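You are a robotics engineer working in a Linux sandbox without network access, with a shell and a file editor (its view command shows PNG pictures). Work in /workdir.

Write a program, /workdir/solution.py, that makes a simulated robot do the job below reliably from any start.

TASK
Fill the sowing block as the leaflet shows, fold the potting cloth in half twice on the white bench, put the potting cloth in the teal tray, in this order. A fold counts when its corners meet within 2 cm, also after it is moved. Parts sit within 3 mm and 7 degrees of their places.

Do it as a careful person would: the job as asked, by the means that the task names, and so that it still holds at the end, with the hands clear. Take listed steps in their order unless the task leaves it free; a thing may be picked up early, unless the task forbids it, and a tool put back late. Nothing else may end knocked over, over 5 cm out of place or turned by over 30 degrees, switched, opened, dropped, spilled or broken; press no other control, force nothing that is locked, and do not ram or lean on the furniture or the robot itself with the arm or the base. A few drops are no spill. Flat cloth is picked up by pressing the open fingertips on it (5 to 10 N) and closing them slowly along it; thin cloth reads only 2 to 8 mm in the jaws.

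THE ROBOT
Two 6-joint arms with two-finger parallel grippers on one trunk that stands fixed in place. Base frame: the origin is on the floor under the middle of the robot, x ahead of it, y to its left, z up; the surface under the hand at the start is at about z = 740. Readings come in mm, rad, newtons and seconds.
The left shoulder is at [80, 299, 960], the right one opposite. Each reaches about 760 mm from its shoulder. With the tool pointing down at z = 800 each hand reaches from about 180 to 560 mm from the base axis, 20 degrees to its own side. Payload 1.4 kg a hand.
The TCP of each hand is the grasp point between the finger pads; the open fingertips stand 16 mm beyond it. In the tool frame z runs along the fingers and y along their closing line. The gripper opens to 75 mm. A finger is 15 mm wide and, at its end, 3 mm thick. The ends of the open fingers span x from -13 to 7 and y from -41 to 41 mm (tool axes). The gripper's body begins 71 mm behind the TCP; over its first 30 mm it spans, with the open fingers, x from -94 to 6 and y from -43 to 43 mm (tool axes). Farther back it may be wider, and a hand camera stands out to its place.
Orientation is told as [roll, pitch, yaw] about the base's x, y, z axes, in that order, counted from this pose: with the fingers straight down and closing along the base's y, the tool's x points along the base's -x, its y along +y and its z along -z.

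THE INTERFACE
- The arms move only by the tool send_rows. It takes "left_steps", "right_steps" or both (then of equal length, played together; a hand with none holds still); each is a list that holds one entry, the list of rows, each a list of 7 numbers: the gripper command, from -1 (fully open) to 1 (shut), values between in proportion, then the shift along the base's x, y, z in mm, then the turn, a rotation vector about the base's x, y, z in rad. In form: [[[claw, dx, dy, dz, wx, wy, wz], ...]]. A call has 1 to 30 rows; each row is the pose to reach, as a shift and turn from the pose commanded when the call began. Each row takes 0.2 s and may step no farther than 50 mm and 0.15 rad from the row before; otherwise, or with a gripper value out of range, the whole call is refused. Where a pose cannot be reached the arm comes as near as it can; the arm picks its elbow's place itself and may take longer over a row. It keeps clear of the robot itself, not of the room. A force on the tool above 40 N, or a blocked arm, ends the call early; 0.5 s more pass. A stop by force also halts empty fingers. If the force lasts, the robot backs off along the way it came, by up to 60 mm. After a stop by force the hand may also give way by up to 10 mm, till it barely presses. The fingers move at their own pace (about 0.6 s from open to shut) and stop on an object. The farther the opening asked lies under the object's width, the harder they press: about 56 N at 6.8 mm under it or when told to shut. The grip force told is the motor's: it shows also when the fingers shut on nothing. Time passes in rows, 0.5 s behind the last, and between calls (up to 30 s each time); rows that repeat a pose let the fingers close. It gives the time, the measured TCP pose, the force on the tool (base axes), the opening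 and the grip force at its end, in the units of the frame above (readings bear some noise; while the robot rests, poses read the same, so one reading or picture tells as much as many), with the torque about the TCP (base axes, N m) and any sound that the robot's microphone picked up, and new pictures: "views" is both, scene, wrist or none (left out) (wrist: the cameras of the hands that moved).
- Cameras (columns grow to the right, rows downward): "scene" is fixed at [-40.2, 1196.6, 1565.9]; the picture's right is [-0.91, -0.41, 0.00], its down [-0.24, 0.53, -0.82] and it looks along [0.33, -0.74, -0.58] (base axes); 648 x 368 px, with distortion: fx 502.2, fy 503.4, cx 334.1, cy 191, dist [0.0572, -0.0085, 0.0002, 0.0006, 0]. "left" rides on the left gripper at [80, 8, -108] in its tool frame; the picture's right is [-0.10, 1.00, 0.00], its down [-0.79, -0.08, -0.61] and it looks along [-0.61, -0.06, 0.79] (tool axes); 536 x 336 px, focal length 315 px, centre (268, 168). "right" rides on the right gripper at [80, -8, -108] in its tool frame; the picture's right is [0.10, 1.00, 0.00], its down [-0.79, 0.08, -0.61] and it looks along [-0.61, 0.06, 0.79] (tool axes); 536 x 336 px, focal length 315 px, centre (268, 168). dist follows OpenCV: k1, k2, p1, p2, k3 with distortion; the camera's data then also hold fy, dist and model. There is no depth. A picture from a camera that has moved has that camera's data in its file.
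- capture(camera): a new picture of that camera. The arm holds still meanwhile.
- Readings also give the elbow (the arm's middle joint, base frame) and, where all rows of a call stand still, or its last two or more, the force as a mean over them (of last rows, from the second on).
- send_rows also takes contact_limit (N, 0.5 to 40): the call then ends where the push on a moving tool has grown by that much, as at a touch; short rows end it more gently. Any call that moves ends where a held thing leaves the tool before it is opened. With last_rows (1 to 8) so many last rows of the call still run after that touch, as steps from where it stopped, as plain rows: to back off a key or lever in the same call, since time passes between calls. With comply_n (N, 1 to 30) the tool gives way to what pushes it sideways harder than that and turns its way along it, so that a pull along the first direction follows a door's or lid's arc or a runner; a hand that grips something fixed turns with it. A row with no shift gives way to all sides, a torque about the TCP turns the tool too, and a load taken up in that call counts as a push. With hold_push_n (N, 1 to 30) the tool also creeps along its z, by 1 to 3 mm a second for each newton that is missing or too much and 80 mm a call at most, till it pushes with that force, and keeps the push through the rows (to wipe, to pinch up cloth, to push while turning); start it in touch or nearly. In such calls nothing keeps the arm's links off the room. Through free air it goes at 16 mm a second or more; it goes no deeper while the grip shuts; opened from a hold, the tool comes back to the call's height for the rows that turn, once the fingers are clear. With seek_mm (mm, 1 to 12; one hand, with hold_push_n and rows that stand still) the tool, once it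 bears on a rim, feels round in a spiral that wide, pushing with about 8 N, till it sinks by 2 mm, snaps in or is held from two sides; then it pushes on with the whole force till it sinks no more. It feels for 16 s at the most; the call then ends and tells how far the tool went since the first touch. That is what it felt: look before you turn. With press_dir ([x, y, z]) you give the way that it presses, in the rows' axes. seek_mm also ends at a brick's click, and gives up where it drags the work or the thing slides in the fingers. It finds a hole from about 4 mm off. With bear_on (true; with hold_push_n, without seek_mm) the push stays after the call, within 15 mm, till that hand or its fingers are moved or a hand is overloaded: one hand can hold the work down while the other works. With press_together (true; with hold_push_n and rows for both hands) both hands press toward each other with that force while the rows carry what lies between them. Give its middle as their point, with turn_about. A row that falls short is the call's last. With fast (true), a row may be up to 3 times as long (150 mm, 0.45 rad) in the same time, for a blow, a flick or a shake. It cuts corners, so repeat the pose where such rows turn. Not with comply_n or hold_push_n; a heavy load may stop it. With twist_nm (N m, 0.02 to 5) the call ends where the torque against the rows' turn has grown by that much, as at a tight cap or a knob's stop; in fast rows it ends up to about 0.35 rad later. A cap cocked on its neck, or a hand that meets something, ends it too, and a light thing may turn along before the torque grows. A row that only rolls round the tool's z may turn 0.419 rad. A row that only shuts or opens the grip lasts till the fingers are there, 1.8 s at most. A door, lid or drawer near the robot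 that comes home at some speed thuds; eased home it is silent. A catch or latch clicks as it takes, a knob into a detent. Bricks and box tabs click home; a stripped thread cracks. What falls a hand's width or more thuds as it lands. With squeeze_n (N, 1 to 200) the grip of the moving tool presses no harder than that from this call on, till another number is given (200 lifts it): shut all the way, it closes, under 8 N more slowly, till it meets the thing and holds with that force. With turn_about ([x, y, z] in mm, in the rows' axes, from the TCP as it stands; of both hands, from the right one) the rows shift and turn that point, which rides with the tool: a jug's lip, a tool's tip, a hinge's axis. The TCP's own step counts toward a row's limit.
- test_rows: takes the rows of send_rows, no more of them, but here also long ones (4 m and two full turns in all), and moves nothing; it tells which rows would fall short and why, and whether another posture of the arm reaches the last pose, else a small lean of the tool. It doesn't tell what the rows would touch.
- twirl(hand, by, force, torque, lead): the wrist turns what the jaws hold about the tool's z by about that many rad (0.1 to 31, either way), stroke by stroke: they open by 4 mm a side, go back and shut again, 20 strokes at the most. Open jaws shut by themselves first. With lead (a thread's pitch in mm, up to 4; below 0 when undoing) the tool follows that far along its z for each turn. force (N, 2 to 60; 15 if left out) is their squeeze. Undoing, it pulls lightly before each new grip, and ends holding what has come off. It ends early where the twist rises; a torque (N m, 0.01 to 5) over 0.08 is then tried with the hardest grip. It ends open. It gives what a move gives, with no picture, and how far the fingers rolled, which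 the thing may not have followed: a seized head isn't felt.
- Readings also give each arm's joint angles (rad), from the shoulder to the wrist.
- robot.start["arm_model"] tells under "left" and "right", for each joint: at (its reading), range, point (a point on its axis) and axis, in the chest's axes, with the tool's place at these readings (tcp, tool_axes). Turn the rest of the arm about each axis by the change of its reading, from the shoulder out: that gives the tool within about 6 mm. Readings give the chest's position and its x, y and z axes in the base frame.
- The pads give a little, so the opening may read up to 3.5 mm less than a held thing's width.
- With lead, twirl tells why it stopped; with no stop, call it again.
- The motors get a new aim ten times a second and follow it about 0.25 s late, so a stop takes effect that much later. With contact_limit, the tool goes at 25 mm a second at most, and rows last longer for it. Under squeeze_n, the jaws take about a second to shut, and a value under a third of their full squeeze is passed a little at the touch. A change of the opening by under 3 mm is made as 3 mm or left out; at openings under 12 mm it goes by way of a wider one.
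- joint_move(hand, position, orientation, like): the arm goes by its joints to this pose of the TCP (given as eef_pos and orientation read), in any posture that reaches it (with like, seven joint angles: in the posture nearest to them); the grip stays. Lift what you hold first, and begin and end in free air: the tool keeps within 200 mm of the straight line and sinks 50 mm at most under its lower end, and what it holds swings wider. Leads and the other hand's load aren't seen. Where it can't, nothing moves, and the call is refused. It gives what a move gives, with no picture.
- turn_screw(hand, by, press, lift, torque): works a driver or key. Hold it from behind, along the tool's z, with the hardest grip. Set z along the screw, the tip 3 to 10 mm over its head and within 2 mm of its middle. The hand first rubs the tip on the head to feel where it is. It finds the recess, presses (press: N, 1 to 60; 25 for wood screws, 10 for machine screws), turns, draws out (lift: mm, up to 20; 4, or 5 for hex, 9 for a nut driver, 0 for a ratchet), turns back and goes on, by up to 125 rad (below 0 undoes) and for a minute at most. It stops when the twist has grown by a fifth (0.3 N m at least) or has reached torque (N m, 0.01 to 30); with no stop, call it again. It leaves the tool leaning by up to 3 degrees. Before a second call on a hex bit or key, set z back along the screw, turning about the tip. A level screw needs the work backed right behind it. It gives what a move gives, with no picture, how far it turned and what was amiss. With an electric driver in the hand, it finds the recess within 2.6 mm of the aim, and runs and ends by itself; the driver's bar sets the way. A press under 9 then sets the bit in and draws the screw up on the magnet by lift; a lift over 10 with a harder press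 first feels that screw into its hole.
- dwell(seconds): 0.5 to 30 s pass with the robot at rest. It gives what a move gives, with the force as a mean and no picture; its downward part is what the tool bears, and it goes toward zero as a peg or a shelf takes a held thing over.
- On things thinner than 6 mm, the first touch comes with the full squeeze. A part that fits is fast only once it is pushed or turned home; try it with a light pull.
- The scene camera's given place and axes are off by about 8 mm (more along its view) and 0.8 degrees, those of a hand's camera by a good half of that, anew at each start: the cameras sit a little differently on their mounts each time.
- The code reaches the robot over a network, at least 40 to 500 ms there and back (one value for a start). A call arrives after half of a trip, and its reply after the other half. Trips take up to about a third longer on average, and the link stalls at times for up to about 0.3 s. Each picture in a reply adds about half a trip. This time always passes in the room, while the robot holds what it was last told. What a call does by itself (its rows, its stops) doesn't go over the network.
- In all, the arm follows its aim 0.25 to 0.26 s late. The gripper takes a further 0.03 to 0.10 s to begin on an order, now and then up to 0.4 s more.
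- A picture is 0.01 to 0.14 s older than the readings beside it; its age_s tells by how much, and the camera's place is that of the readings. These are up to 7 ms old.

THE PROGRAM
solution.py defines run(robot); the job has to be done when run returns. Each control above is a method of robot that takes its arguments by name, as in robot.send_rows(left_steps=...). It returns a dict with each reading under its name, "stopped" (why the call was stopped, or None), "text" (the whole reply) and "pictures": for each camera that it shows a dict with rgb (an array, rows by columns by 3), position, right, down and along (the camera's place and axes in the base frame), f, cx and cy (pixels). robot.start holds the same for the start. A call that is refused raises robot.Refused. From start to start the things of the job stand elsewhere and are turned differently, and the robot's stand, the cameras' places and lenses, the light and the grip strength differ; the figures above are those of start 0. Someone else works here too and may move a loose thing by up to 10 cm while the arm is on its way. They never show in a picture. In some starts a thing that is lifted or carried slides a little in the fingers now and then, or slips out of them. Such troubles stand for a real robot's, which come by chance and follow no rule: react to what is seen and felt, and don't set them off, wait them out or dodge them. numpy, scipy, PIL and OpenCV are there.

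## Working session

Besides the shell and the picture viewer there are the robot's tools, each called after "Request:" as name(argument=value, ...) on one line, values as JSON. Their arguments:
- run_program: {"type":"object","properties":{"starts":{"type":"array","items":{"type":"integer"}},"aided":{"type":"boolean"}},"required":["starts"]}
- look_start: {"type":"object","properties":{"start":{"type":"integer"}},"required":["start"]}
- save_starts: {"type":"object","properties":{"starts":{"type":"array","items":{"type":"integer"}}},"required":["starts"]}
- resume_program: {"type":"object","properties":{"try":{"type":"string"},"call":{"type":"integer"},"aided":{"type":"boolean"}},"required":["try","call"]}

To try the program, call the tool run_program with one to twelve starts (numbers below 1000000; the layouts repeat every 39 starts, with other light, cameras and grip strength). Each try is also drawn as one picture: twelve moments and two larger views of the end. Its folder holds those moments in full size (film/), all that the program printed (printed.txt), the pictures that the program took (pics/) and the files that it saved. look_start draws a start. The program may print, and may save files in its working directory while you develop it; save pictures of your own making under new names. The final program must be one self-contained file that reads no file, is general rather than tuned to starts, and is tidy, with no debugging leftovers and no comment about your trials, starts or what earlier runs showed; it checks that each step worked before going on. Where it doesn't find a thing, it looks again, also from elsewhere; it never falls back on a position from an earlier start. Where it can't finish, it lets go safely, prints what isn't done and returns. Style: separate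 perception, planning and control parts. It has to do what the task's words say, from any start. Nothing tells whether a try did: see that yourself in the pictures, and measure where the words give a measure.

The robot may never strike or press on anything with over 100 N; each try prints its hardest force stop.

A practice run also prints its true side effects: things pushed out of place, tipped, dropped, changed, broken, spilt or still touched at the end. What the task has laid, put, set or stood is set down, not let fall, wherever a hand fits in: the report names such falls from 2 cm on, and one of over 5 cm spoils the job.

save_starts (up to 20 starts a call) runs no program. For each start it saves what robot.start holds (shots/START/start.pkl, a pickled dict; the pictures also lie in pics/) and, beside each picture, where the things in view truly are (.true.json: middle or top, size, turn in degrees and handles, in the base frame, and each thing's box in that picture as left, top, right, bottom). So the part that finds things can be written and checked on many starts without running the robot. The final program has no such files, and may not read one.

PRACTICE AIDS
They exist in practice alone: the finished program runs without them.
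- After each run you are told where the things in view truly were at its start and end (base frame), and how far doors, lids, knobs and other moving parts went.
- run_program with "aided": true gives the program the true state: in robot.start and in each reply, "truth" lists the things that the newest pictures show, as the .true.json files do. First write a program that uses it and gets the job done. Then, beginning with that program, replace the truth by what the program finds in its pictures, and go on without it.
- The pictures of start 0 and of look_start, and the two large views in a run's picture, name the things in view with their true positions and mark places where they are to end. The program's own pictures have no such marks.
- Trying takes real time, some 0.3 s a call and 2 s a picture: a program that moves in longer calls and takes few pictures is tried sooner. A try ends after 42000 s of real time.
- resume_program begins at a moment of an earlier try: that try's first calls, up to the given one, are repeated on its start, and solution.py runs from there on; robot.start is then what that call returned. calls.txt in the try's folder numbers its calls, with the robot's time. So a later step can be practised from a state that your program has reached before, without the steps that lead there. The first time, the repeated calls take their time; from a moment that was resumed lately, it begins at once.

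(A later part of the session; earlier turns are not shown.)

```bash
cd /workdir; sed -n 255,320p src/46_folds.py; cat src/76_watch.py src/90_run.py
```

```text
    def strains(self, values):
        tools = [self.tools(values, hand) for hand in (0, 1)]
        parts, joints = zip(*(self.site.strains(rig, course, self.OPENING) for rig, course in zip(self.rigs, tools)))
        arms = room_between(*(arm_balls(rig.kinematics, way) for rig, way in zip(self.rigs, joints)))
        balls = Hand.balls(20)[:-1]
        hands = room_between(*((apply(course[:, 1:], balls[:, :3]), balls[:, 3]) for course in tools))
        crease = apply(self.ends(values)[1], grid_of([-2 * Cloth.PACKET.half[0]], [0, -2 * Cloth.PACKET.half[1]], [0]))
        return stacked([*parts, (12 - arms) / 4, (14 - hands) / 2, (self.site.edge + 12 - crease[..., 0]) / 8])

    def solve(self, liked, leeway, free, strains):
        """Finds the free values nearest to the liked ones that the arms can carry out; gives their worst strain."""
        def filled(chosen):
            values = np.tile(liked, (len(chosen), 1))
            values[:, free] = chosen
            return values

        def rate(chosen):
            values = filled(chosen)
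            return strains(values), np.c_[(values - liked) / leeway, (values[:, [12, 21]] - values[:, [6, 15]]) / (5 * DEG)]

        chosen, strain = best_values(rate, [liked[free]], leeway[free])
        self.values = filled(chosen[None])[0]
        return strain

    def preferences(self, place):
        """The liked values with the near frame at a place, their leeway, and which of them may vary anywhere."""
        angles = [[0, lean * DEG, pinch.tilt] for pinch in self.PINCHES for lean in (0, -5, -30)]
        leeway = np.r_[25, 60, 10 * DEG, 25, np.tile([3, 3, 6, 10, 15, 6, 6, 6, 6], 2) * DEG]
        return np.r_[place, -45, np.ravel(angles)], leeway, np.setdiff1d(np.arange(3, 22), [5, 14])

    def plan(self):
        """For the strip as it lies."""
        return self.solve(*self.preferences(place_of(self.near)), self.strains)

    def plan_end(self, far):
        """Anew from the hang on, for a far end that has been seen."""
        self.far = far
        return self.solve(self.values, self.preferences(np.zeros(3))[1], np.r_[10:13, 19:22], self.strains)

    def best_place(self):
        """The strip's place and yaw where the flip works best."""
        def strains(values):
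            border = apply(self.ends(values)[0] @ self.to_strip, border_of(-Cloth.STRIP.half, Cloth.STRIP.half, 9))
            return stacked([self.strains(values), (15 - self.site.room(border)) / 12, (self.site.edge + 40 - border[..., 0]) / 10])

        liked, leeway, free = self.preferences([360, -20, 0])
        self.solve(liked, leeway, np.r_[:3, free], strains)
        return place_of(self.ends(self.values)[0] @ self.to_strip)

    @property
    def packet(self):
        """The frame of the folded cloth."""
        return self.ends(self.values)[1] @ pose_of([*-Cloth.PACKET.half, 0])


class Slide:
    """One hand presses its open fingertips on the cloth and takes it along an arc over the bench.

    The spot is chosen so that a plain pull there gives the wanted turn, since a twist makes the layers slip. The
    fingertips stay on all layers and off the springy folds, and a strip must not buckle under the bench's friction.
    The values of a plan are the cloth's place and yaw at the end, its place at the start, the spot and the hand's
    yaw in the cloth's frame, and the hand's tilt at the start and at the end.
    """

    FOLLOWED = 0.85


class Watch:
    """Keeps track of the cloth, the tray and the bench's front edge with the right camera."""

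    AREA = grid_of(np.arange(190, 760, 30), np.arange(-620, 200, 30), [BENCH])

    def __init__(self, workplace):
        self.workplace, self.body, self.arm = workplace, workplace.body, workplace.right
        self.edge, self.tray = TRUNK_HALF[0], None

    @property
    def site(self):
        return Site(self.edge, self.workplace.block, self.tray.frame @ pose_of((BENCH - Cloth.TOP) * UP))

    def chart(self, views, height=Cloth.TOP + 1):
        block = apply(self.workplace.block, Block.hull())
        return Chart([(view, self.workplace.usable(view) * view.free_of([block, *view.other])) for view in views], height)

    def look_over(self, points, count, taken=()):
        workplace, arm = self.workplace, self.arm
        workplace.park(workplace.left)
        postures = workplace.lookouts[arm].covering(points, 0.0, count, [view.joints for view in taken], steep=1.0)
        return [workplace.look_from(arm, joints) for joints in shortest_tour(arm.joints, postures)]

    def search(self, name, find, points, views, needed):
        """Look till enough of an outline is seen: around where it was last, or else all over the bench."""
        for _ in range(4):
            views += self.look_over(points, 3, views)
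            trace = find(views)
            say('  search',name,trace and (place_of(trace.frame)/[1,1,DEG],trace.seen,round(trace.misfit,1)))  # DEV
            if trace is not None and trace.seen >= needed:
                return trace
            points = self.AREA if trace is None else trace.points
        if trace is None or trace.seen < 0.5:
            raise Failure(f"the {name} was not found")
        return trace

    def find_tray(self, views=()):
        def find(views):
            chart = self.chart(views, Tray.RIM)
            return chart.find(chart.teal, Tray.OUTER, self.edge)

        self.tray = self.search("teal tray", find, self.AREA if self.tray is None else self.tray.points, list(views), 0.7)

    def find_cloth(self, *guesses):
        """The cloth, which is expected as one of these pairs of an outline and a frame."""
        def find(views):
            chart = self.chart(views)
            traces = [chart.find(chart.cloth, outline, self.edge, None if outline is Cloth.OPEN else heading(frame[:3, 0]))
                      for outline, frame in guesses]
            return min(filter(None, traces), key=lambda trace: trace.misfit, default=None)

        outline, frame = guesses[0]
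        cloth = self.search("potting cloth", find, apply(frame, outline.points * 1.15), [], 0.85)
        if cloth.misfit > 8:
            raise Failure("the cloth lies crumpled")
        return cloth

    def survey(self):
        """Find the edge and the tray; gives the open cloth."""
        views = self.look_over(self.AREA, 4)
        views += self.look_over(self.AREA[(self.AREA[:, 0] < 380) & (self.AREA[:, 1] > -400)], 2, views)
        self.edge = self.chart(views).front_edge()
        self.find_tray(views)
        chart = self.chart(views)
        cloth = chart.find(chart.cloth, Cloth.OPEN, self.edge)
        return self.find_cloth((Cloth.OPEN, frame_at([450, 0], 0) if cloth is None else cloth.frame))

    def in_tray(self, cloth):
        self.find_tray()
        return (np.abs(apply(np.linalg.inv(self.tray.frame), cloth.points)[:, :2]) < Tray.INNER + 12).all()

    def far_end(self, frame):
        """The frame at the open corner of the strip's far end, which is expected near this one, seen past the holding hands."""
        chart = self.chart([self.body.look(arm) for arm in self.body.arms])
        end = chart.fit(chart.cloth, Cloth.END, frame @ pose_of([*-Cloth.END.half, 0]))
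        say('  far end',np.round(end.offsets))  # DEV
        if np.isnan(end.offsets[:10].reshape(2, 5)).sum(1).max() > 3:
            return frame
        hem, side = np.nan_to_num(end.offsets[[[3, 4], [5, 6]]]).mean(1)
        return end.frame @ pose_of([*Cloth.END.half + [hem, side], 0])

    def unmoved(self, arms, cloth):
        """Whether the hovering hands' cameras show the cloth where it was traced. Raised folds hide what is behind them."""
        normals, height = cloth.outline.normals @ cloth.frame[:3, :3].T, cloth.outline.height
        verdicts = []
        for view in map(self.body.look, arms):
            chart, rays = self.chart([view]), cloth.points - view.camera[:3, 3]
            hidden = np.maximum((rays * normals).sum(1, keepdims=True), 0) * height / -rays[:, 2:]
            inside, outside = cloth.points - (9 + height / 3) * normals, cloth.points + (12 + hidden) * normals
            wrong = np.r_[chart.at(chart.bare, inside) > 0.5, chart.at(chart.cloth, outside) > 0.8]
            verdicts.extend(wrong[chart.at(chart.seen, np.r_[inside, outside]) > 0.99])
        say('  unmoved',sum(verdicts),len(verdicts))  # DEV
        return sum(verdicts) < max(3, 0.15 * len(verdicts))


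def run(robot):
    workplace = Workplace(robot)
    filling, folding = Filling(workplace), Folding(workplace)
    steps = {"fill the sowing block": (filling.run, filling.back_off),
             "fold the cloth in half": (folding.fold_once, folding.back_off),
             "fold it in half again": (folding.fold_again, folding.back_off),
             "put the cloth in the teal tray": (folding.put_away, folding.back_off)}
    for count, (step, back_off) in enumerate(steps.values()):
        try:
            step()
        except Exception as trouble:
            say('FAILED',traceback.format_exc())  # DEV
            print(f"Stopped: {trouble}. Not done: {'; '.join(list(steps)[count:])}.")
            back_off()
            break
    else:
        print("Done: the block is filled, and the cloth lies in the tray, folded twice.")
    for arm in workplace.body.arms:
        workplace.park(arm)
```

```bash
cd /workdir; cat src/70_survey.py
```

```text
# ======================================================================================================
# The job
# ======================================================================================================

class Workplace:
    """What is known of the things on the bench, and the looking that keeps it up to date."""

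    def __init__(self, robot):
        self.body = Body(robot)
        self.left, self.right = self.body.arms
        self.lookouts = {arm: Lookouts(arm.rig) for arm in self.body.arms}
        self.block, self.places, self.seated = None, {}, []
        self.refuted = {part: [] for part in PARTS}
        self.first_views = [View(robot.start["pictures"][arm.side], arm.rig, arm.joints, arm.gap) for arm in self.body.arms]

    def park(self, arm):
        side = np.sign(arm.kinematics.base[1])
        self.body.travel(arm, arm.kinematics.inverse(tool_pose([270, side * 520, 980], side * 0.5, 0.1)))

    def look_from(self, arm, joints, gap=0.0):
        self.body.travel(arm, joints, None if arm.load else gap)
        return self.body.look(arm)

    def fit_mounts(self):
        for arm, view in zip(self.body.arms, self.first_views):
            others = iter(self.lookouts[arm].covering(np.array([[400, arm.kinematics.base[1], BENCH]]), Hand.OPEN, 3))
            while not arm.rig.fit_mount(view):
                joints = next(others, None)
                if joints is None:
                    raise Failure(f"the {arm.side} camera does not show its fingers")
                view = self.look_from(arm, joints, Hand.OPEN)

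    def sight_block(self, view, stay):
        """A sighting of the empty block by a camera that may be some degrees off; None if it is not in the picture.

        A clear fit is taken at once; in a blurred picture, which has none, the best of all is.
        """
        def fits():
            if self.block is not None:
                yield fit_block(view, view.free, self.block)
                yaws = heading(self.block[:3, 0]) + np.arange(-12, 13, 3) * DEG
                for pitch in (0, 4, -4, 8, -8):
                    view.place(pitch * DEG)
                    yield find_block(view, lambda pose: view.free, self.block[:2, 3], 60, yaws)
            for pitch in (0, 5, -5):
                view.place(pitch * DEG)
                yield find_block(view, lambda pose: view.free, np.array([590, 330]), 240, np.arange(0, 180, 4) * DEG, (0, np.pi))

        best = None
        for fit in fits():
            if fit.count > 200 and fit.support > (0.52 if best is None else best.support):
                best = Sighting(view, fit, stay)
                if fit.support > 0.72:
                    break
        return best

    def survey(self):
        """Find the block and calibrate both arms on it; gives the left camera's pictures."""
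        self.fit_mounts()
        sightings, views = [], []

        def note(view):
            views.append(view)
            sighting = self.sight_block(view, sightings[-1].stay if sightings else 0)
            if sighting is None:
                return
            sightings.append(sighting)
            self.block, misses = calibrate(sightings)
            if misses[-1] > 7 and len(sightings) > 1:
                sighting.stay += 1
                self.block, misses = calibrate(sightings)
                if misses[-1] > 12:
                    sightings.pop()
                    self.block = calibrate(sightings)[0]
            say('block',round(sighting.support,2),0,'stay',sighting.stay,'misses',misses.round(1))  # DEV

        self.park(self.right)
        area = grid_of(np.arange(450, 760, 40), np.arange(120, 600, 40), [Block.TOP])
        for joints in self.lookouts[self.left].covering(area, 0.0, 5):
            if self.block is None:
                note(self.look_from(self.left, joints))
        if self.block is None:
            raise Failure("the sowing block was not found")
        for arm in self.body.arms:
            taken = [arm.joints]
            while (missing := 7 - sum(sighting.rig is arm.rig for sighting in sightings)) > 0:
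                if len(taken) > 20:
                    raise Failure(f"the {arm.side} camera does not recognise the sowing block")
                postures = self.lookouts[arm].spread(apply(self.block, np.r_[Block.HOLES, Block.CORNERS]), 0.0, missing, taken)
                taken += postures
                for joints in shortest_tour(arm.joints, postures):
                    note(self.look_from(arm, joints))
            self.park(arm)
        self.sightings=sightings  # DEV
        for view in views:
            view.place()
        return [view for view in views if view.rig is self.left.rig]

    def obstacles(self, *without):
        places = {**self.places, **{part: seat_of(self.block, part) for part in self.seated}}
        return Obstacles(self.block, {part: pose for part, pose in places.items() if part not in without})

    def usable(self, view, part=None, before=None, block=None):
        """The pixels that neither the load nor another known part covers; with before, only parts nearer than that count."""
        eye = view.camera[:3, 3]
        reach = np.inf if before is None else np.linalg.norm(before - eye)
        places = {**self.places, **{other: seat_of(self.block if block is None else block, other) for other in self.seated}}
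        hulls = [other.hull(pose) for other, pose in places.items() if other is not part and np.linalg.norm(pose[:3, 3] - eye) < reach]
        return view.free_of(hulls + [apply(view.tool, hull) for hull in view.load])

    def find_part(self, part, views, fallen, known):
        """The likeliest fit and its rating for a part that stands on the bench or, if fallen, stands or lies anywhere.

        It is likelier where it was last known, and less likely lying or where a close look has not borne it out.
        """
        def credit(found):
            fit, rating = found
            last, refuted = ([np.linalg.norm(apply(pose, 40 * UP) - apply(fit.pose, 40 * UP)) < 12 for pose in poses]
                             for poses in ([known[part]] if part in known else [], self.refuted[part]))
            return rating + 0.1 * (sum(last) - 1.5 * sum(refuted) - (fit.pose[2, 2] < 0.7))

        spots = grid_of(np.arange(165, 800, 5), np.arange(-120, 680, 5), [BENCH])
        on_block = Block.distance(apply(np.linalg.inv(self.block), spots + 10 * UP)) < 0
        spots[on_block, 2] = Block.TOP
        sights = [(view, self.usable(view, part)) for view in views]
        count = 10 if "milky" in part.materials else 4
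        fits = search_part(sights, part, pose_of(spots if fallen else spots[~on_block]), spread_of([5, 5, 0.5], 0.5 * DEG), count)
        if fallen and max(fits, key=credit)[1] < 0.6:
            poses = np.concatenate([pose_of(spots[k % 2::2], about(2, k * np.pi / 12)) @ part.lying() for k in range(24)])
            fits += search_part(sights[-6:], part, poses, spread_of([5, 5, 2], 5 * DEG), count)
        found = max(fits, key=credit)
        say('found',part.name,found[0].pose[:3,3],found[0].pose[:3,2],[(round(r,2),*f.pose[:2,3].round().tolist(),round(f.pose[2,2])) for f,r in sorted(fits,key=credit)[-2:-4:-1]],round(found[1],2))  # DEV
        return found

    def look_over(self, points, count, taken=()):
        arm = self.left
        postures = self.lookouts[arm].covering(points, arm.gap if arm.load else 0.0, count, [view.joints for view in taken], arm.load)
        return [self.look_from(arm, joints) for joints in shortest_tour(arm.joints, postures)]

    def look_for_parts(self, views=(), fallen=False, held=None):
        """Look the bench over till all loose parts are found, closer and from other sides where one is in doubt."""
        known, self.places, views = self.places, {}, list(views)
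        area = grid_of(np.arange(170, 720, 30), np.arange(40, 620, 30), [BENCH + 40])
        views += self.look_over(area, 5, views)
        for needed in (0.56, 0.52, 0.47, 0.42):
            doubts = []
            for part in sorted(PARTS, key=lambda part: "milky" in part.materials):
                if part not in [*self.seated, *self.places, held]:
                    fit, rating = self.find_part(part, views, fallen or needed < 0.5, known)
                    if rating > needed:
                        self.places[part] = fit.pose
                    else:
                        doubts.append(part.hull(fit.pose))
            if not doubts:
                return
            views += self.look_over(area * [1, 1.25, 1] - [0, 130, 0], 3, views) + self.look_over(np.concatenate(doubts), 2, views)

    def look_for_block(self):
        """Find the block near where it was, with whatever sits in it."""
        views = []
        for count in range(5):
            around = self.block[:3, 3] + level_shifts(120 + 20 * count, 30)
            views += self.look_over(around, 1, views)
            view = views[-1]
            yaws = heading(self.block[:3, 0]) + np.arange(-45, 46, 3) * DEG

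            def usable_at(pose):
                return self.usable(view, block=pose_of([0, 0, 0]) if pose is None else pose)

            fit = fit_block(view, usable_at(self.block), self.block, 5, DEG)
            if fit.support < 0.7:
                fit = find_block(view, usable_at, self.block[:2, 3], 140, yaws)
            say('block again',fit.pose[:3,3],round(fit.support,2),fit.count); mark(view,'block',Block.outline,fit.pose)  # DEV
            if fit.support > 0.7 - 0.04 * count and fit.count > 100:
                self.block = levelled(fit.pose)
                return views
        raise Failure("the sowing block was not found again")

    def check_seated(self):
        """Look at the block from three sides and strike off the parts that do not sit in their holes."""
        views = self.look_for_block()
        views += self.look_over(apply(self.block, Block.HOLES + 30 * UP), 3, views)
        for part in list(self.seated):
            seat = seat_of(self.block, part)
            sights = [(view, self.usable(view, part, seat[:3, 3])) for view in views]
            fit, rating = fit_part(sights, part, seat, spread_of(2, DEG), Block.HOLE_DEPTH + 2)
            miss = twist_between(seat, fit.pose)
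            say('seated',part.name,miss/[1,1,1,DEG,DEG,DEG],round(fit.support,2),round(rating,2))  # DEV
            if rating < 0.3 or np.linalg.norm(miss[:3]) > 6:
                self.seated.remove(part)
        return views

    def refit_part(self, part, view):
        """The part's pose in a close picture, or as known if too little of it shows; raises if it is not there."""
        pose = self.obstacles().places[part]
        usable = self.usable(view, part, pose[:3, 3])
        if shown_share(view, usable, part, pose) < 0.4:
            say('  refit',part.name,'hidden'); mark(view,'part',part.outline,pose,usable)  # DEV
            return pose
        sunk = (Block.HOLE_DEPTH + 2) * (part in self.seated)
        guess = snap(view, usable, lambda eye: part.outline(eye, sunk), pose, level_shifts(7, 0.5))[0]
        fit, rating = fit_part([(view, usable)], part, guess, spread_of([2, 2, 0.7], DEG if pose[2, 2] > 0.95 else 3 * DEG), sunk)
        say('  refit',part.name,twist_between(pose,fit.pose)/[1,1,1,DEG,DEG,DEG],round(rating,2),round(fit.support,2),fit.count); mark(view,'part',part.outline,fit.pose,usable)  # DEV
        if fit.support < 0.3 or rating < 0.25:
            self.refuted[part].append(pose)
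            raise Failure(f"the {part.name} is not where it was")
        upright = fit.pose[2, 2] > np.cos(2 * DEG)
        return pose_of(fit.pose[:3, 3]) if upright else fit.pose

    def refit_block(self, view):
        """The block's pose in a close picture, which also updates its place; raises if it is not where it was."""
        usable = self.usable(view)
        fit = fit_block(view, usable, self.block, [2, 2, 0.4], np.array([0.15, 0.15, 0.5]) * DEG)
        say('  block',twist_between(self.block,fit.pose)/[1,1,1,DEG,DEG,DEG],round(fit.support,2),fit.count); mark(view,'block',Block.outline,fit.pose,usable)  # DEV
        if fit.support < (0.5 if fit.count > 150 else 0.33):
            raise Failure("the block is not where it was")
        self.block = levelled(fit.pose)
        return fit.pose
```

```bash
cd /workdir; cat src/74_fill.py; cat dev/lg.sh; ls runs/117_start273 | head
```

```text
class Filling:
    """Puts the parts into the block with the left hand."""

    SQUEEZE = 35.0
    AIMS = (0.0, 2.5, -2.5)

    def __init__(self, workplace):
        self.workplace, self.body, self.arm = workplace, workplace.body, workplace.left
        self.part = self.gripped = self.held = self.aside_from = None
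        self.misses, self.shunned = 0, []

    def router(self, part, *ignored):
        return Router(self.arm.rig, self.workplace.obstacles(part, *ignored), part, self.shunned)

    def allows(self, way):
        return self.body.allows(self.arm, way.poses[::-1])

    def plan_take(self, part):
        """The part to take and the way to it: the wanted one, or else a neighbour that stands in the way."""
        places = self.workplace.places
        if part not in places:
            raise Failure(f"the {part.name} was not found")
        self.aside_from = None
        for way in filter(self.allows, self.router(part).takes(places[part])):
            return part, way
        self.aside_from = places[part][:3, 3]
        near = sorted(set(places) - {part}, key=lambda other: np.linalg.norm(places[other][:3, 3] - self.aside_from))[:3]
        for others in (*itertools.combinations(near, 1), *itertools.combinations(near, 2), near):
            if any(filter(self.allows, self.router(part, *others).takes(places[part]))):
                for other in others:
                    for way in filter(self.allows, self.router(other).takes(places[other], self.aside_from)):
                        return other, way
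        self.workplace.refuted[part].append(places[part])
        raise Failure(f"the hand cannot get at the {part.name}")

    def look_at(self, points, way):
        """A picture of the points from the top of a way, or from near it."""
        arm = self.arm
        gap = arm.gap if arm.load else way.gap
        joints = self.workplace.lookouts[arm].near(points, gap, arm.rig.joints_for(way.poses[-1]), arm.load)
        return self.workplace.look_from(arm, joints, gap)

    def descend(self, poses):
        self.body.travel(self.arm, self.arm.rig.joints_for(poses[-1]))
        self.body.follow(self.arm, poses[-2::-1], 14.0, rest=1)

    def withdraw(self, poses):
        """Go up a way from the present height on."""
        above = poses[poses[:, 2, 3] > self.arm.pose[2, 3] + 2]
        if len(above):
            self.body.follow(self.arm, above, 14.0, rest=1)

    def note_hold(self, part, held):
        self.part, self.held = part, held
        self.arm.load = [part.hull(held)] if part else []

    def take(self, part, way):
        body, arm, workplace = self.body, self.arm, self.workplace
        planned = workplace.places[part]
        say('take',part.name,way.poses[0][:3,3],'yaw',round(heading(-way.poses[0][:3,0])/DEG),'slant',round(way.slant/DEG),'room',round(way.room),'gap',way.gap)  # DEV

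        def poses_after(view):
            workplace.places[part] = workplace.refit_part(part, view)
            return shifted(way.poses, apply(workplace.places[part], part.grip * UP) - apply(planned, part.grip * UP))

        self.shunned.append(way.poses[0])
        poses = poses_after(self.look_at(part.hull(planned), way))
        try:
            self.descend(poses[3:])
            poses = poses_after(body.look(arm))
            body.follow(arm, poses[2::-1], 10.0, rest=1)
            body.settle(arm, poses[0], [0, 0, 0], 1.8, 3.0)
            gap = body.grip(arm, 0.0, self.SQUEEZE)
            if abs(gap - jaw_gap(part, part.grip) + 2) > 6:
                body.grip(arm, way.gap)
                workplace.refuted[part].append(planned)
                raise Failure(f"the fingers missed the {part.name}")
            self.gripped = centred(np.linalg.inv(arm.pose) @ workplace.places.pop(part), part.grip)
            say('  gap',gap,'held',self.gripped[:3,3])  # DEV
            self.note_hold(part, self.gripped)
            self.shunned.pop()
        finally:
            self.withdraw(poses)

    def check_hold(self, view):
        """Update how the part lies in the fingers; raises if it has left them. A black foot cannot be told from a hole behind it."""
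        part = self.part
        if view.gap < 8:
            self.note_hold(None, None)
            raise Failure(f"the {part.name} slipped out of the fingers")
        holes = [apply(self.workplace.block, mouth) for mouth in Block.mouths()]
        usable = view.free_of(holes if "black" in part.materials else [])
        self.note_hold(part, fit_held(view, usable, part, self.gripped, self.misses > 1))
        change = twist_between(self.gripped, self.held)
        if np.linalg.norm(change[:3]) > 3.5 or abs(change[4]) > 4 * DEG:
            self.gripped = self.held
        view.load = self.arm.load

    def put(self):
        body, arm, workplace, part = self.body, self.arm, self.workplace, self.part
        self.check_hold(body.look(arm))
        router = self.router(part)
        place, way = next((put for put in router.puts(self.held, self.aside_from) if self.allows(put[1])), (None, None))
        if way is None:
            raise Failure(f"there is no place for the {part.name}")
        in_hole = place is router.seat
        say('put',part.name,in_hole,way.poses[0][:3,3],'yaw',round(heading(-way.poses[0][:3,0])/DEG),'slant',round(way.slant/DEG),'room',round(way.room))  # DEV
        aim = self.AIMS[self.misses % len(self.AIMS)] * unit(way.poses[0, :3, 0] * [1, 1, 0])

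        def poses_after(view):
            self.check_hold(view)
            goal = shifted(seat_of(workplace.refit_block(view), part), aim) if in_hole else place
            return shifted(placing(way.poses[0], self.held, goal), way.poses[:, :3, 3] - way.poses[0, :3, 3])

        sought = apply(workplace.block, np.r_[Block.HOLES, Block.CORNERS]) if in_hole else part.hull(place)
        self.shunned.append(way.poses[0])
        poses = poses_after(self.look_at(sought, way))
        try:
            self.descend(poses[2:])
            poses = poses_after(body.look(arm))
            self.lower(poses, in_hole)
            body.grip(arm, way.gap)
            self.note_hold(None, None)
            self.misses = 0
            if in_hole:
                workplace.seated.append(part)
            else:
                workplace.places[part] = place
            self.withdraw(poses[:3])
            workplace.refit_part(part, body.look(arm))
            self.shunned.pop()
        finally:
            self.withdraw(poses)

    def lower(self, poses, in_hole):
        """Set the held part down the last stretch of a way; raises if it stays on the hole's rim."""
        body, arm, foot = self.body, self.arm, self.held[:3, 3]

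        def sinks(height, radius=0.0):
            goal = shifted(poses[0], height * UP)
            ring = shifted(goal, about(2, np.arange(9 if radius else 0) * np.pi / 4) @ [radius, 0, 0])
            body.follow(arm, [*ring, goal], 4.0, rest=1, touching=True)
            say('  down',height,radius,apply(arm.pose, foot) - apply(goal, foot),arm.force)  # DEV
            return apply(arm.pose, foot)[2] - apply(goal, foot)[2] < 8.5

        if in_hole:
            body.settle(arm, shifted(poses[2], -2 * UP), foot, 0.8, 4.0)
        entered = not in_hole or any(sinks(6, radius) for radius in (0, 2.5, 5))
        if not (entered and sinks(-3)) and in_hole:
            self.misses += 1
            raise Failure(f"the {self.part.name} does not go into its hole")

    def review(self):
        """Find anew where everything is."""
        views = self.workplace.check_seated()
        self.workplace.look_for_parts(views, fallen=True, held=self.part)

    def back_off(self):
        """Stand a part that is still held on a free spot of the bench."""
        body, arm = self.body, self.arm
        if self.part is None:
            return
        try:
            self.aside_from = self.workplace.block[:3, 3]
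            self.put()
        except Failure:
            if self.part is not None:
                spot = free_spots(self.workplace.obstacles(), arm.rig)[0][:3, 3]
                tool = tool_pose(spot, heading(spot - arm.kinematics.base))
                low = shifted(tool, (BENCH - min(apply(tool, arm.load[0])[:, 2].min(), BENCH - Hand.TIP)) * UP)
                self.descend([low, shifted(low, 115 * UP)])
                body.grip(arm, Hand.OPEN)
                self.note_hold(None, None)
                self.withdraw(shifted(low, [115 * UP]))

    def run(self):
        """Seat the parts in the leaflet's order, and go over them again at the end."""
        workplace, troubles = self.workplace, 0
        workplace.look_for_parts(workplace.survey())
        for _ in range(40):
            wanted = [part for part in PARTS if part not in workplace.seated]
            if not wanted:
                self.review()
                if len(workplace.seated) == len(PARTS):
                    return
                continue
            try:
                misses = self.misses
                if self.part is None:
                    self.take(*self.plan_take(wanted[0]))
                self.put()
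            except Failure as trouble:
                say('TROUBLE',trouble)  # DEV
                troubles += 1
                if troubles > 12:
                    raise
                if self.misses == misses:
                    self.review()
        raise Failure("the block does not get full")
#!/bin/bash
for f in /workdir/runs/$1*/log.txt; do echo $f; grep -v "settle\|search\|unmoved\|OFFS\|far end\|\] end" $f | cut -c1-${2:-130}; done
calls.txt
film
film.png
log.pkl
log.txt
m0080_part.jpg
m0083_part.jpg
m0088_held.jpg
m0092_block.jpg
m0092_held.jpg
```

```bash
cd /workdir; grep -v "settle\|search\|unmoved\|OFFS" runs/117_start273/log.txt | grep -i "TROUBLE\|take\|red" | cut -c1-170 | head -60
```

```text
[61 106s] found red seed tube [188.48 459.96 740.58] [0. 0. 1.] [(0.22, 168.0, 467.0, 1), (0.19, 691.0, 209.0, 1)] 0.47
[76 155s] found red seed tube [189.41 461.38 740.69] [ 0.   -0.01  1.  ] [(0.17, 698.0, 217.0, 1), (0.17, 603.0, 375.0, 1)] 0.61
[77 155s] take blue seed tube [354.52 448.09 790.6 ] yaw 57 slant 15 room 23 gap 42.4
[105 202s] take yellow seed tube [396.57 315.65 790.38] yaw 3 slant 20 room 35 gap 42.4
[135 243s] take red seed tube [189.55 461.09 790.69] yaw 51 slant -20 room 32 gap 42.4
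[138 249s]   refit red seed tube [-1.49 -1.34  0.11 -0.04  0.15  0.  ] 0.23 0.47 60
[138 249s] TROUBLE the red seed tube is not where it was
[165 289s] found red seed tube [200.86 508.48 750.43] [-0.23 -0.97 -0.02] [(0.48, 191.0, 462.0, 0), (0.35, 176.0, 465.0, 1)] 0.48
[181 351s] found red seed tube [190.15 461.32 740.51] [-0.01  0.    1.  ] [(0.39, 731.0, 290.0, 0), (0.34, 190.0, 442.0, 0)] 0.46
[196 387s] found red seed tube [190.01 461.33 740.7 ] [-0.01  0.    1.  ] [(0.41, 727.0, 261.0, 0), (0.36, 776.0, 285.0, 0)] 0.43
[211 417s] found red seed tube [189.13 460.73 740.98] [0. 0. 1.] [(0.37, 592.0, 396.0, 0), (0.21, 594.0, 377.0, 1)] 0.42
[226 450s] TROUBLE the red seed tube was not found
[253 488s] found red seed tube [191.47 472.31 749.96] [ 0.21  0.98 -0.03] [(0.5, 200.0, 509.0, 0), (0.37, 176.0, 464.0, 1)] 0.51
[269 547s] found red seed tube [187.61 461.78 739.84] [-0.   -0.01  1.  ] [(0.37, 732.0, 302.0, 0), (0.37, 729.0, 282.0, 0)] 0.43
[284 590s] found red seed tube [189.65 461.39 740.23] [ 0. -0.  1.] [(0.29, 190.0, 437.0, 0), (0.28, 778.0, 273.0, 0)] 0.5
[285 590s] take red seed tube [189.88 461.23 790.23] yaw 81 slant -20 room 37 gap 42.4
[288 613s]   refit red seed tube [-1.13 -1.5   0.16  0.12  0.08 -0.  ] 0.22 0.47 60
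[288 613s] TROUBLE the red seed tube is not where it was
[315 653s] found red seed tube [192.27 472.7  749.69] [ 0.21  0.98 -0.05] [(0.39, 176.0, 465.0, 1), (0.39, 195.0, 483.0, 1)] 0.52
[333 718s] found red seed tube [190.04 461.31 740.59] [-0.  0.  1.] [(0.36, 731.0, 300.0, 0), (0.33, 206.0, 461.0, 0)] 0.47
[348 766s] found red seed tube [189.84 461.61 740.52] [ 0.   -0.01  1.  ] [(0.37, 779.0, 285.0, 0), (0.34, 757.0, 245.0, 0)] 0.51
[349 766s] take red seed tube [189.96 461.31 790.52] yaw 51 slant -20 room 33 gap 42.4
[352 785s]   refit red seed tube [-1.94 -1.19  0.14  0.05  0.14  0.  ] 0.23 0.47 60
[352 785s] TROUBLE the red seed tube is not where it was
[379 826s] found red seed tube [191.62 472.39 749.98] [ 0.22  0.98 -0.02] [(0.38, 200.0, 459.0, 0), (0.21, 195.0, 486.0, 1)] 0.5
[396 883s] found red seed tube [205.58 461.03 751.41] [-1.   -0.03  0.03] [(0.34, 608.0, 341.0, 0), (0.3, 698.0, 246.0, 0)] 0.36
[411 935s] found red seed tube [585.86 344.88 779.03] [0.13 0.99 0.  ] [(0.34, 591.0, 388.0, 0), (0.2, 594.0, 377.0, 1)] 0.4
[426 971s] found red seed tube [194.14 452.38 750.97] [-0.3   0.95  0.05] [(0.45, 181.0, 496.0, 0), (0.37, 186.0, 475.0, 0)] 0.55
[427 971s] take red seed tube [179.37 500.08 759.  ] yaw 107 slant 60 room 5 gap 42.4
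[430 986s]   refit red seed tube [ 0.24 -2.75 -0.04 -0.19 -0.06  0.09] 0.15 0.13 101
[430 986s] TROUBLE the red seed tube is not where it was
[457 1024s] found red seed tube [191.53 472.31 749.95] [ 0.21  0.98 -0.03] [(0.47, 201.0, 509.0, 0), (0.37, 177.0, 464.0, 1)] 0.51
[473 1083s] found red seed tube [609.87 406.18 750.65] [-0.29 -0.95  0.12] [(0.2, 194.0, 483.0, 1), (0.19, 594.0, 377.0, 1)] 0.33
[488 1121s] found red seed tube [189.75 440.94 751.74] [0.01 1.   0.08] [(0.38, 189.0, 487.0, 0), (0.41, 192.0, 461.0, 0)] 0.48
[489 1121s] take red seed tube [190.48 490.76 759.  ] yaw 89 slant 60 room 5 gap 42.4
[492 1137s]   refit red seed tube [-0.67  0.34 -0.02  0.58  0.03 -0.5 ] 0.16 0.24 105
[492 1137s] TROUBLE the red seed tube is not where it was
[519 1175s] found red seed tube [191.46 472.31 750.15] [ 0.21  0.98 -0.03] [(0.4, 176.0, 464.0, 1), (0.48, 200.0, 509.0, 0)] 0.53
[535 1234s] found red seed tube [730.64 299.69 750.66] [-0.19 -0.98  0.1 ] [(0.36, 206.0, 461.0, 0), (0.31, 732.0, 275.0, 0)] 0.38
[551 1285s] found red seed tube [817.9  495.51 750.79] [-0.77 -0.63  0.05] [(0.22, 737.0, 259.0, 1), (0.31, 800.0, 288.0, 0)] 0.38
[567 1330s] found red seed tube [775.02  47.94 750.14] [-0.52  0.85 -0.01] [(0.32, 767.0, 59.0, 0), (0.18, 592.0, 377.0, 1)] 0.36
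[582 1363s] TROUBLE the red seed tube was not found
[609 1408s] found red seed tube [698.39 207.26 739.87] [-0. -0.  1.] [(0.22, 188.0, 441.0, 1), (0.31, 186.0, 503.0, 0)] 0.22
[625 1460s] found red seed tube [707.1  246.32 748.8 ] [ 0.01 -0.99 -0.13] [(0.21, 593.0, 379.0, 1), (0.2, 693.0, 208.0, 1)] 0.35
[640 1504s] found red seed tube [178.52 474.7  751.2 ] [ 0.47 -0.88  0.03] [(0.33, 775.0, 254.0, 0), (0.3, 793.0, 304.0, 0)] 0.35
[656 1543s] found red seed tube [745.44 286.19 750.91] [0.86 0.52 0.02] [(0.41, 779.0, 308.0, 0), (0.19, 592.0, 379.0, 1)] 0.44
[656 1543s] TROUBLE the hand cannot get at the red seed tube
[683 1586s] found red seed tube [192.14 472.66 750.  ] [ 0.21  0.98 -0.04] [(0.38, 177.0, 465.0, 1), (0.32, 195.0, 483.0, 1)] 0.5
[699 1645s] found red seed tube [730.01 291.   750.67] [-0.3  -0.91  0.27] [(0.2, 594.0, 377.0, 1), (0.19, 608.0, 380.0, 1)] 0.31
[714 1681s] found red seed tube [189.89 484.56 752.4 ] [-0.   -1.    0.03] [(0.45, 190.0, 441.0, 0), (0.18, 726.0, 195.0, 1)] 0.37
[730 1720s] found red seed tube [791.29 286.5  751.94] [-0.91 -0.42 -0.03] [(0.39, 813.0, 508.0, 0), (0.39, 772.0, 278.0, 0)] 0.4
[745 1756s] TROUBLE the red seed tube was not found
[772 1800s] found red seed tube [185.76 500.29 750.25] [ 0.05 -0.99  0.14] [(0.31, 186.0, 477.0, 0), (0.21, 594.0, 378.0, 1)] 0.35
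[788 1851s] found red seed tube [794.11 292.97 751.8 ] [-0.89 -0.45 -0.04] [(0.22, 594.0, 378.0, 1), (0.2, 698.0, 206.0, 1)] 0.33
[803 1889s] found red seed tube [721.93 194.9  750.59] [ 0.97 -0.25 -0.  ] [(0.34, 747.0, 189.0, 0), (0.21, 167.0, 461.0, 1)] 0.35
[820 1928s] found red seed tube [821.71 468.97 752.91] [-0.84 -0.54  0.07] [(0.21, 167.0, 461.0, 1), (0.29, 608.0, 336.0, 0)] 0.41
[835 1958s] TROUBLE the red seed tube was not found
[862 1997s] found red seed tube [176.38 464.58 739.94] [-0.  0.  1.] [(0.49, 188.0, 453.0, 0), (0.42, 199.0, 472.0, 0)] 0.39
[878 2060s] found red seed tube [609.78 406.62 750.91] [-0.26 -0.96  0.09] [(0.32, 731.0, 286.0, 0), (0.19, 195.0, 487.0, 1)] 0.34
[893 2105s] found red seed tube [192.84 486.19 750.87] [0.15 0.99 0.05] [(0.25, 196.0, 493.0, 1), (0.33, 605.0, 340.0, 0)] 0.57
```

```bash
cd /workdir; grep  "haul\|slide\|SETBACK\|flip" runs/117_start288/log.txt | cut -c1-150 | head -40
```

```text
[446 798s] slide 1 0.0 [460. -40.   0.] [ 460.  -64.   -0. -130.    9.  -15.    0.    0.]
[499 918s] flip inf False
[499 918s] slide 1 0.8 [ 441. -138.   93.] [356. -19.   1. -38.  87.  -2.   2.   2.]
[521 976s] flip inf False
[521 976s] slide 1 0.2 [ 441. -138.   93.] [ 438. -140.   93.  -39.  -18.   -0.    0.    0.]
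[543 1023s] flip 0.3 [301, -16, -12, -81, 0, 0, 28, 0, -4, 26, 4, -21, 29, 0, 0, 16, -2, -14, 18, 1, -30, 17]
[597 1134s] haul 12.6 [348, -117, -11, 16, 9, -50, 32, 19, 29]
[597 1134s] slide 0 0.7 [ 599. -179.   72.] [ 523. -132.   66.   12.  -25.  -84.   21.   48.]
[630 1214s] haul 2.3 [522, -133, 59, 7, 15, 9, 7, 38, 21]
[630 1214s] slide 1 0.1 [ 600. -180.   73.] [ 595. -180.   73.  -12.    8.  -35.    8.   22.]
[659 1274s] haul 0.8 [595, -174, 75, 0, 2, 7, 5, 39, 21]
[667 1292s] SETBACK the fold is not in the fingers
[690 1334s] haul 0.8 [596, -174, 75, 0, 2, 6, 6, 40, 20]
[698 1350s] SETBACK the fold is not in the fingers
[721 1392s] haul 0.8 [597, -171, 75, 0, 2, 6, 6, 40, 20]
[731 1411s] SETBACK the fold is not in the fingers
[755 1452s] haul 0.8 [598, -166, 75, 0, 2, 7, 6, 40, 21]
[764 1470s] SETBACK the fold is not in the fingers
[787 1512s] haul 0.8 [600, -164, 76, 0, 2, 8, 7, 40, 21]
[796 1530s] SETBACK the fold is not in the fingers
[819 1570s] haul 0.8 [602, -158, 77, 0, 2, 9, 7, 40, 21]
[827 1588s] SETBACK the fold is not in the fingers
[850 1628s] haul 0.8 [604, -153, 78, 0, 1, 10, 8, 40, 21]
[858 1646s] SETBACK the fold is not in the fingers
[881 1686s] haul 0.7 [605, -148, 79, 0, 1, 11, 9, 40, 20]
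[890 1704s] SETBACK the fold is not in the fingers
[913 1742s] haul 0.8 [607, -144, 79, 0, 1, 12, 9, 40, 21]
[921 1760s] SETBACK the fold is not in the fingers
```

```bash
cd /workdir; ls runs/117_start273/*.jpg | head -30; ls runs/117_start288 | head -60 | tr '\n' ' '; cat dev/u12.py; cat dev/t94.py
```

```text
runs/117_start273/m0080_part.jpg
runs/117_start273/m0083_part.jpg
runs/117_start273/m0088_held.jpg
runs/117_start273/m0092_block.jpg
runs/117_start273/m0092_held.jpg
runs/117_start273/m0096_block.jpg
runs/117_start273/m0096_held.jpg
runs/117_start273/m0103_part.jpg
runs/117_start273/m0108_part.jpg
runs/117_start273/m0112_part.jpg
runs/117_start273/m0117_held.jpg
runs/117_start273/m0121_block.jpg
runs/117_start273/m0121_held.jpg
runs/117_start273/m0125_block.jpg
runs/117_start273/m0125_held.jpg
runs/117_start273/m0133_part.jpg
runs/117_start273/m0138_part.jpg
runs/117_start273/m0141_block.jpg
runs/117_start273/m0229_block.jpg
runs/117_start273/m0288_part.jpg
runs/117_start273/m0291_block.jpg
runs/117_start273/m0352_part.jpg
runs/117_start273/m0355_block.jpg
runs/117_start273/m0430_part.jpg
runs/117_start273/m0433_block.jpg
runs/117_start273/m0492_part.jpg
runs/117_start273/m0495_block.jpg
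runs/117_start273/m0585_block.jpg
runs/117_start273/m0659_block.jpg
runs/117_start273/m0748_block.jpg
cal.pkl calls.txt film film.png log.pkl log.txt m0082_part.jpg m0086_part.jpg m0095_held.jpg m0099_block.jpg m0099_held.jpg m0103_block.jpg m0103_held.jpg m0110_part.jpg m0115_part.jpg m0119_part.jpg m0124_held.jpg m0128_block.jpg m0128_held.jpg m0132_block.jpg m0132_held.jpg m0140_part.jpg m0145_part.jpg m0148_part.jpg m0153_held.jpg m0157_block.jpg m0157_held.jpg m0161_block.jpg m0161_held.jpg m0170_part.jpg m0175_part.jpg m0178_part.jpg m0183_held.jpg m0187_block.jpg m0187_held.jpg m0191_block.jpg m0191_held.jpg m0202_part.jpg m0207_part.jpg m0210_part.jpg m0217_held.jpg m0221_block.jpg m0221_held.jpg m0225_block.jpg m0225_held.jpg m0237_part.jpg m0242_part.jpg m0245_part.jpg m0250_held.jpg m0254_block.jpg m0254_held.jpg m0258_block.jpg m0258_held.jpg m0267_part.jpg m0272_part.jpg m0275_part.jpg m0280_held.jpg m0284_block.jpg m0284_held.jpg m0288_block.jpg from off import *
import re
for r in sys.argv[1:]:
  for d in sorted(glob.glob(f'/workdir/runs/{r}_start*')):
    if not os.path.exists(d+'/cal.pkl'): continue
    log=open(d+'/log.txt').read(); c=pickle.load(open(d+'/cal.pkl','rb')); L=calls(os.path.basename(d)); rig=Rig(c['start'],'right'); rig.errors=c['rigs']['right'][0]
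    tool=lambda n: rig.tool(rig.kinematics.inverse(read_pose(L[n][2],'right')))
    def tips(n):
        g=L[n][2]['right_finger_gap']/2; P=apply(tool(n),grid_of([-5.2,5.9],[-g-2.4,-g,g,g+2.4],[16])); return P
    zp=[tips(int(m.group(1)))[:,2].min()-740 for m in re.finditer(r'SHOT press (\d+)',log)]
    for m in re.finditer(r'SHOT beak (\d+) (\S+) (\S+)',log):
        n=int(m.group(1)); s=re.findall(r'search potting cloth \(array\(\[(.*?)\]',log[:m.start()])[-1]; p=np.array(s.split(','),float); F=np.linalg.inv(frame_at(p,p[2]*DEG))
        c1=apply(F,np.array(m.group(3).split(','),float)+[0,0,740])
        out=[]
        for k in (n,n+1,n+2):
            P=apply(F,tips(k)); lo=P[P[:,2].argmin()]; out.append('x%.1f z%.1f F%.1f g%.1f'%(lo[0]+81,lo[2]+1,L[k][2]['right_contact_force'][2],L[k][2]['right_finger_gap']))
        print(d[-12:],'pressz %.1f'%zp[-1],' | '.join(out))
from rect import *
ims=[]
for a in sys.argv[1:]:
    run,tag,k=a.split(':'); V,F,C=runviews(run,tag,int(k))
    for v,rgb in V: ims.append(label(rectify(v,rgb,F,(-125,-200),(125,200),2,1),a[4:]))
save('a.png',grid(ims,6))
```

```bash
cd /workdir; cat src/25_seeparts.py; cat dev/y1.py
```

```text
# ======================================================================================================
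# Perception: the parts
# ======================================================================================================

# Logarithms of red to green, of blue to green and of the brightness, each relative to the bench.
COLOURS = {
    "red": (0.95, -0.08, -0.65), "yellow": (0.2, -1.1, -0.33), "blue": (-0.41, 0.52, -0.5), "green": (-0.48, -0.42, -0.75),
    "purple": (0.4, 0.58, -0.8), "rubber": (0.64, -0.5, -0.5), "steel": (0.03, -0.02, -0.35), "beech": (0.18, -0.28, -0.2),
    "grey": (-0.03, 0.03, -0.55), "brass": (0.25, -0.93, -0.6), "milky": (0.01, 0.0, -0.2), "black": (0.02, 0.02, -1.25),
    "bristle": (0.14, -0.23, -0.35),
}


def likeness(view, material):
    """How well each pixel's colour fits a material, from 0 to 1; saturation may differ more than hue."""
    red, blue, light = COLOURS[material]
    strength = np.hypot(red, blue)
    along = ((view.red - red) * red + (view.blue - blue) * blue) / strength / (0.06 + 0.25 * strength)
    across = ((view.red - red) * blue - (view.blue - blue) * red) / strength / (0.06 + 0.1 * strength)
    return np.exp(-0.5 * (along**2 + across**2 + ((np.log(view.light) - light) / 0.45)**2)).astype(np.float32)


def part_scores(sights, part, poses):
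    """For each pose, how well the part's colours and sides would match the pictures, from 0 to 1."""
    feet, axes = poses[:, None, :3, 3], poses[:, None, :3, 2]
    heights, radii = part.bands[:, :1], part.bands[:, 1:]
    total, weight = np.zeros(len(poses)), np.zeros(len(poses))
    for view, usable in sights:
        near = np.flatnonzero(sample(cv2.dilate(usable, np.ones((41, 41))), view.project((feet + axes * 35)[:, 0])))
        centres, ray = feet[near] + axes[near] * heights, view.camera[:3, 3] - feet[near] - axes[near] * 35
        side = unit(np.cross(axes[near], ray))
        front = np.cross(side, axes[near])
        faces = np.stack([view.project(centres + radii * (0.83 * front + way * side)) for way in (0.55, -0.55)])
        rims = np.stack([view.project(centres + radii * way * side) for way in (1, -1)])
        materials = np.array(part.band_materials)
        colour = np.zeros(faces.shape[:-1])
        for material in set(part.band_materials):
            colour[..., materials == material] = sample(likeness(view, material), faces[:, :, materials == material])
        across = unit(rims[0] - rims[1])
        products = np.stack([across[..., 0]**2, 2 * across[..., 0] * across[..., 1], across[..., 1]**2], -1)
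        edge = soft(np.sqrt(np.maximum((sample(view.tensor, rims) * products).sum(-1), 0)), 0.05, 0.4)
        face_seen, rim_seen = sample(usable, faces), sample(usable, rims)
        colour = (colour * face_seen).sum((0, 2)) / (face_seen.sum((0, 2)) + 1)
        edges = (edge * rim_seen).sum(2) / (rim_seen.sum(2) + 0.5)
        share = face_seen.mean((0, 2)) * soft(np.linalg.norm(ray[:, 0], axis=1), 900, 400)
        total[near] += share * np.sqrt(colour * np.sqrt(edges.prod(0)))
        weight[near] += share
    return total / (weight + 0.25)


def peaks(poses, scores, count, apart=15):
    """The best poses that lie apart from each other."""
    scores, best = scores.copy(), []
    middles = apply(poses, [0, 0, 35])
    for _ in range(count):
        k = scores.argmax()
        best.append(poses[k])
        scores[np.linalg.norm(middles - middles[k], axis=1) < apart] = -1
    return best


def level_shifts(span, step):
    offsets = np.arange(-span, span + 0.1, step)
    return grid_of(offsets, offsets, [0])


def fit_part(sights, part, guess, information, sunk=0.0):
    """Align a part from a guessed pose; gives the fit and a rating of it from 0 to 1."""
    fit = align(sights, lambda eye: part.outline(eye, sunk), guess, information, (4, 3, 2, 1.5))
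    return fit, float(np.sqrt(fit.support * part_scores(sights, part, fit.pose[None])[0]))


def search_part(sights, part, poses, information, count):
    """So many fits, with their ratings, that start from the likeliest of the poses."""
    scores = np.concatenate([part_scores(sights, part, poses[k:k + 20000]) for k in range(0, len(poses), 20000)])
    fits = []
    for peak in peaks(poses, scores, count, 25):
        guesses = shifted(peak, level_shifts(3, 1.5))
        fits.append(fit_part(sights, part, guesses[part_scores(sights, part, guesses).argmax()], information))
    return fits


def shown_share(view, usable, part, pose):
    points = part.outline(apply(np.linalg.inv(pose), view.camera[:3, 3]))[0]
    return (sample(usable, view.project(apply(pose, points))) > 0.99).mean()


def fit_held(view, usable, part, gripped, doubtful):
    """The part's pose in the tool frame, where it may have slid from the pose it was gripped in.

    A swing toward the camera hardly shows, so it is only considered if nothing else fits or that pose is doubtful.
    """
    axes, sights = view.tool[:3, :3], [(view, usable)]

    def snapped(swing, span, step):
        offsets = np.arange(-span, span + 0.1, step)
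        guess = view.tool @ pose_of([0, 0, 0], about(1, swing)) @ gripped
        return snap(view, usable, part.outline, guess, grid_of(offsets, [-0.4, 0, 0.4], offsets) @ axes.T)

    def aligned(guess, swing):
        return align(sights, part.outline, guess, spread_of([0.7, 0.5, 0.7], [0.4 * DEG, swing, 0.4 * DEG], axes), (2, 1.5))

    fit = aligned(snapped(0, 5, 0.4)[0], 0.1 * DEG)
    say('  held',twist_between(gripped,np.linalg.inv(view.tool)@fit.pose)/[1,1,1,DEG,DEG,DEG],round(fit.support,2),view.gap)  # DEV
    if fit.support < (0.75 if doubtful else 0.47):
        guess = max((snapped(swing, 16, 0.8) for swing in np.arange(-30, 31, 5) * DEG), key=lambda found: found[1])[0]
        slid = aligned(snap(view, usable, part.outline, guess, level_shifts(0.9, 0.3)[:, [0, 2, 1]] @ axes.T)[0], 3 * DEG)
        say('  slid?',twist_between(gripped,np.linalg.inv(view.tool)@slid.pose)/[1,1,1,DEG,DEG,DEG],round(slid.support,2),'SLID'*int(slid.support>max(fit.support+.2,.66)))  # DEV
        if slid.support > max(fit.support + 0.2, 0.66):
            fit = slid
    mark(view,'held',part.outline,fit.pose)  # DEV
    return np.linalg.inv(view.tool) @ fit.pose if fit.support > 0.45 else gripped
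ints=lambda a:' '.join('%d'%round(v) if v==v else '-' for v in np.ravel(a))
_run=run
def run(robot):
    global SHOT
    LIMIT[0]=3500; robot=Recorder(robot); T=robot.T; box=[]; init=Folding.__init__
    def keep(s,w): init(s,w); box.append(s)
    Folding.__init__=keep
    def shot(tag):
        F=box[0]; W=F.workplace; n=_CLOCK[0]
        if tag=='start': pickle.dump(dict(start=robot.start,block=W.block,rigs={a.side:(a.rig.errors,a.rig.mount) for a in W.body.arms}),open('cal.pkl','wb'))
        if 'potting cloth' not in T: return say('SHOT-',tag,n,'g',W.left.gap,W.right.gap)
        if tag in('setback','fold','patted'): robot.capture(camera='scene')
        t=T['potting cloth']; C=np.array(t['own_corners'])
        say('SHOT',tag,n,' '.join('%d,%d,%d'%tuple(c-[0,0,740]) for c in C),'top',int(t['top_z']-740),'g',W.left.gap,W.right.gap)
        if tag in('start','slid','fold','tray'):
            c=F.cloth; D=apply(np.linalg.inv(c.frame),C)[:,:2]; kind={Cloth.OPEN:'O',Cloth.STRIP:'S',Cloth.PACKET:'P'}[c.outline]
            d=lambda i,j:np.linalg.norm(C[i]-C[j]); sp=0 if kind=='O' else max(d(0,3),d(1,2)) if kind=='S' else max(d(i,j) for i in range(4) for j in range(4))
            say('RESULT',kind,tag,round(sp),'at',ints(place_of(c.frame)/[1,1,DEG]),'|',' '.join('%d,%d'%tuple(np.round(p)) for p in D)); say('OFFS',kind,' | '.join(map(ints,c.offsets.reshape(4,5))))
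    SHOT=shot; _run(robot); say('END')
```

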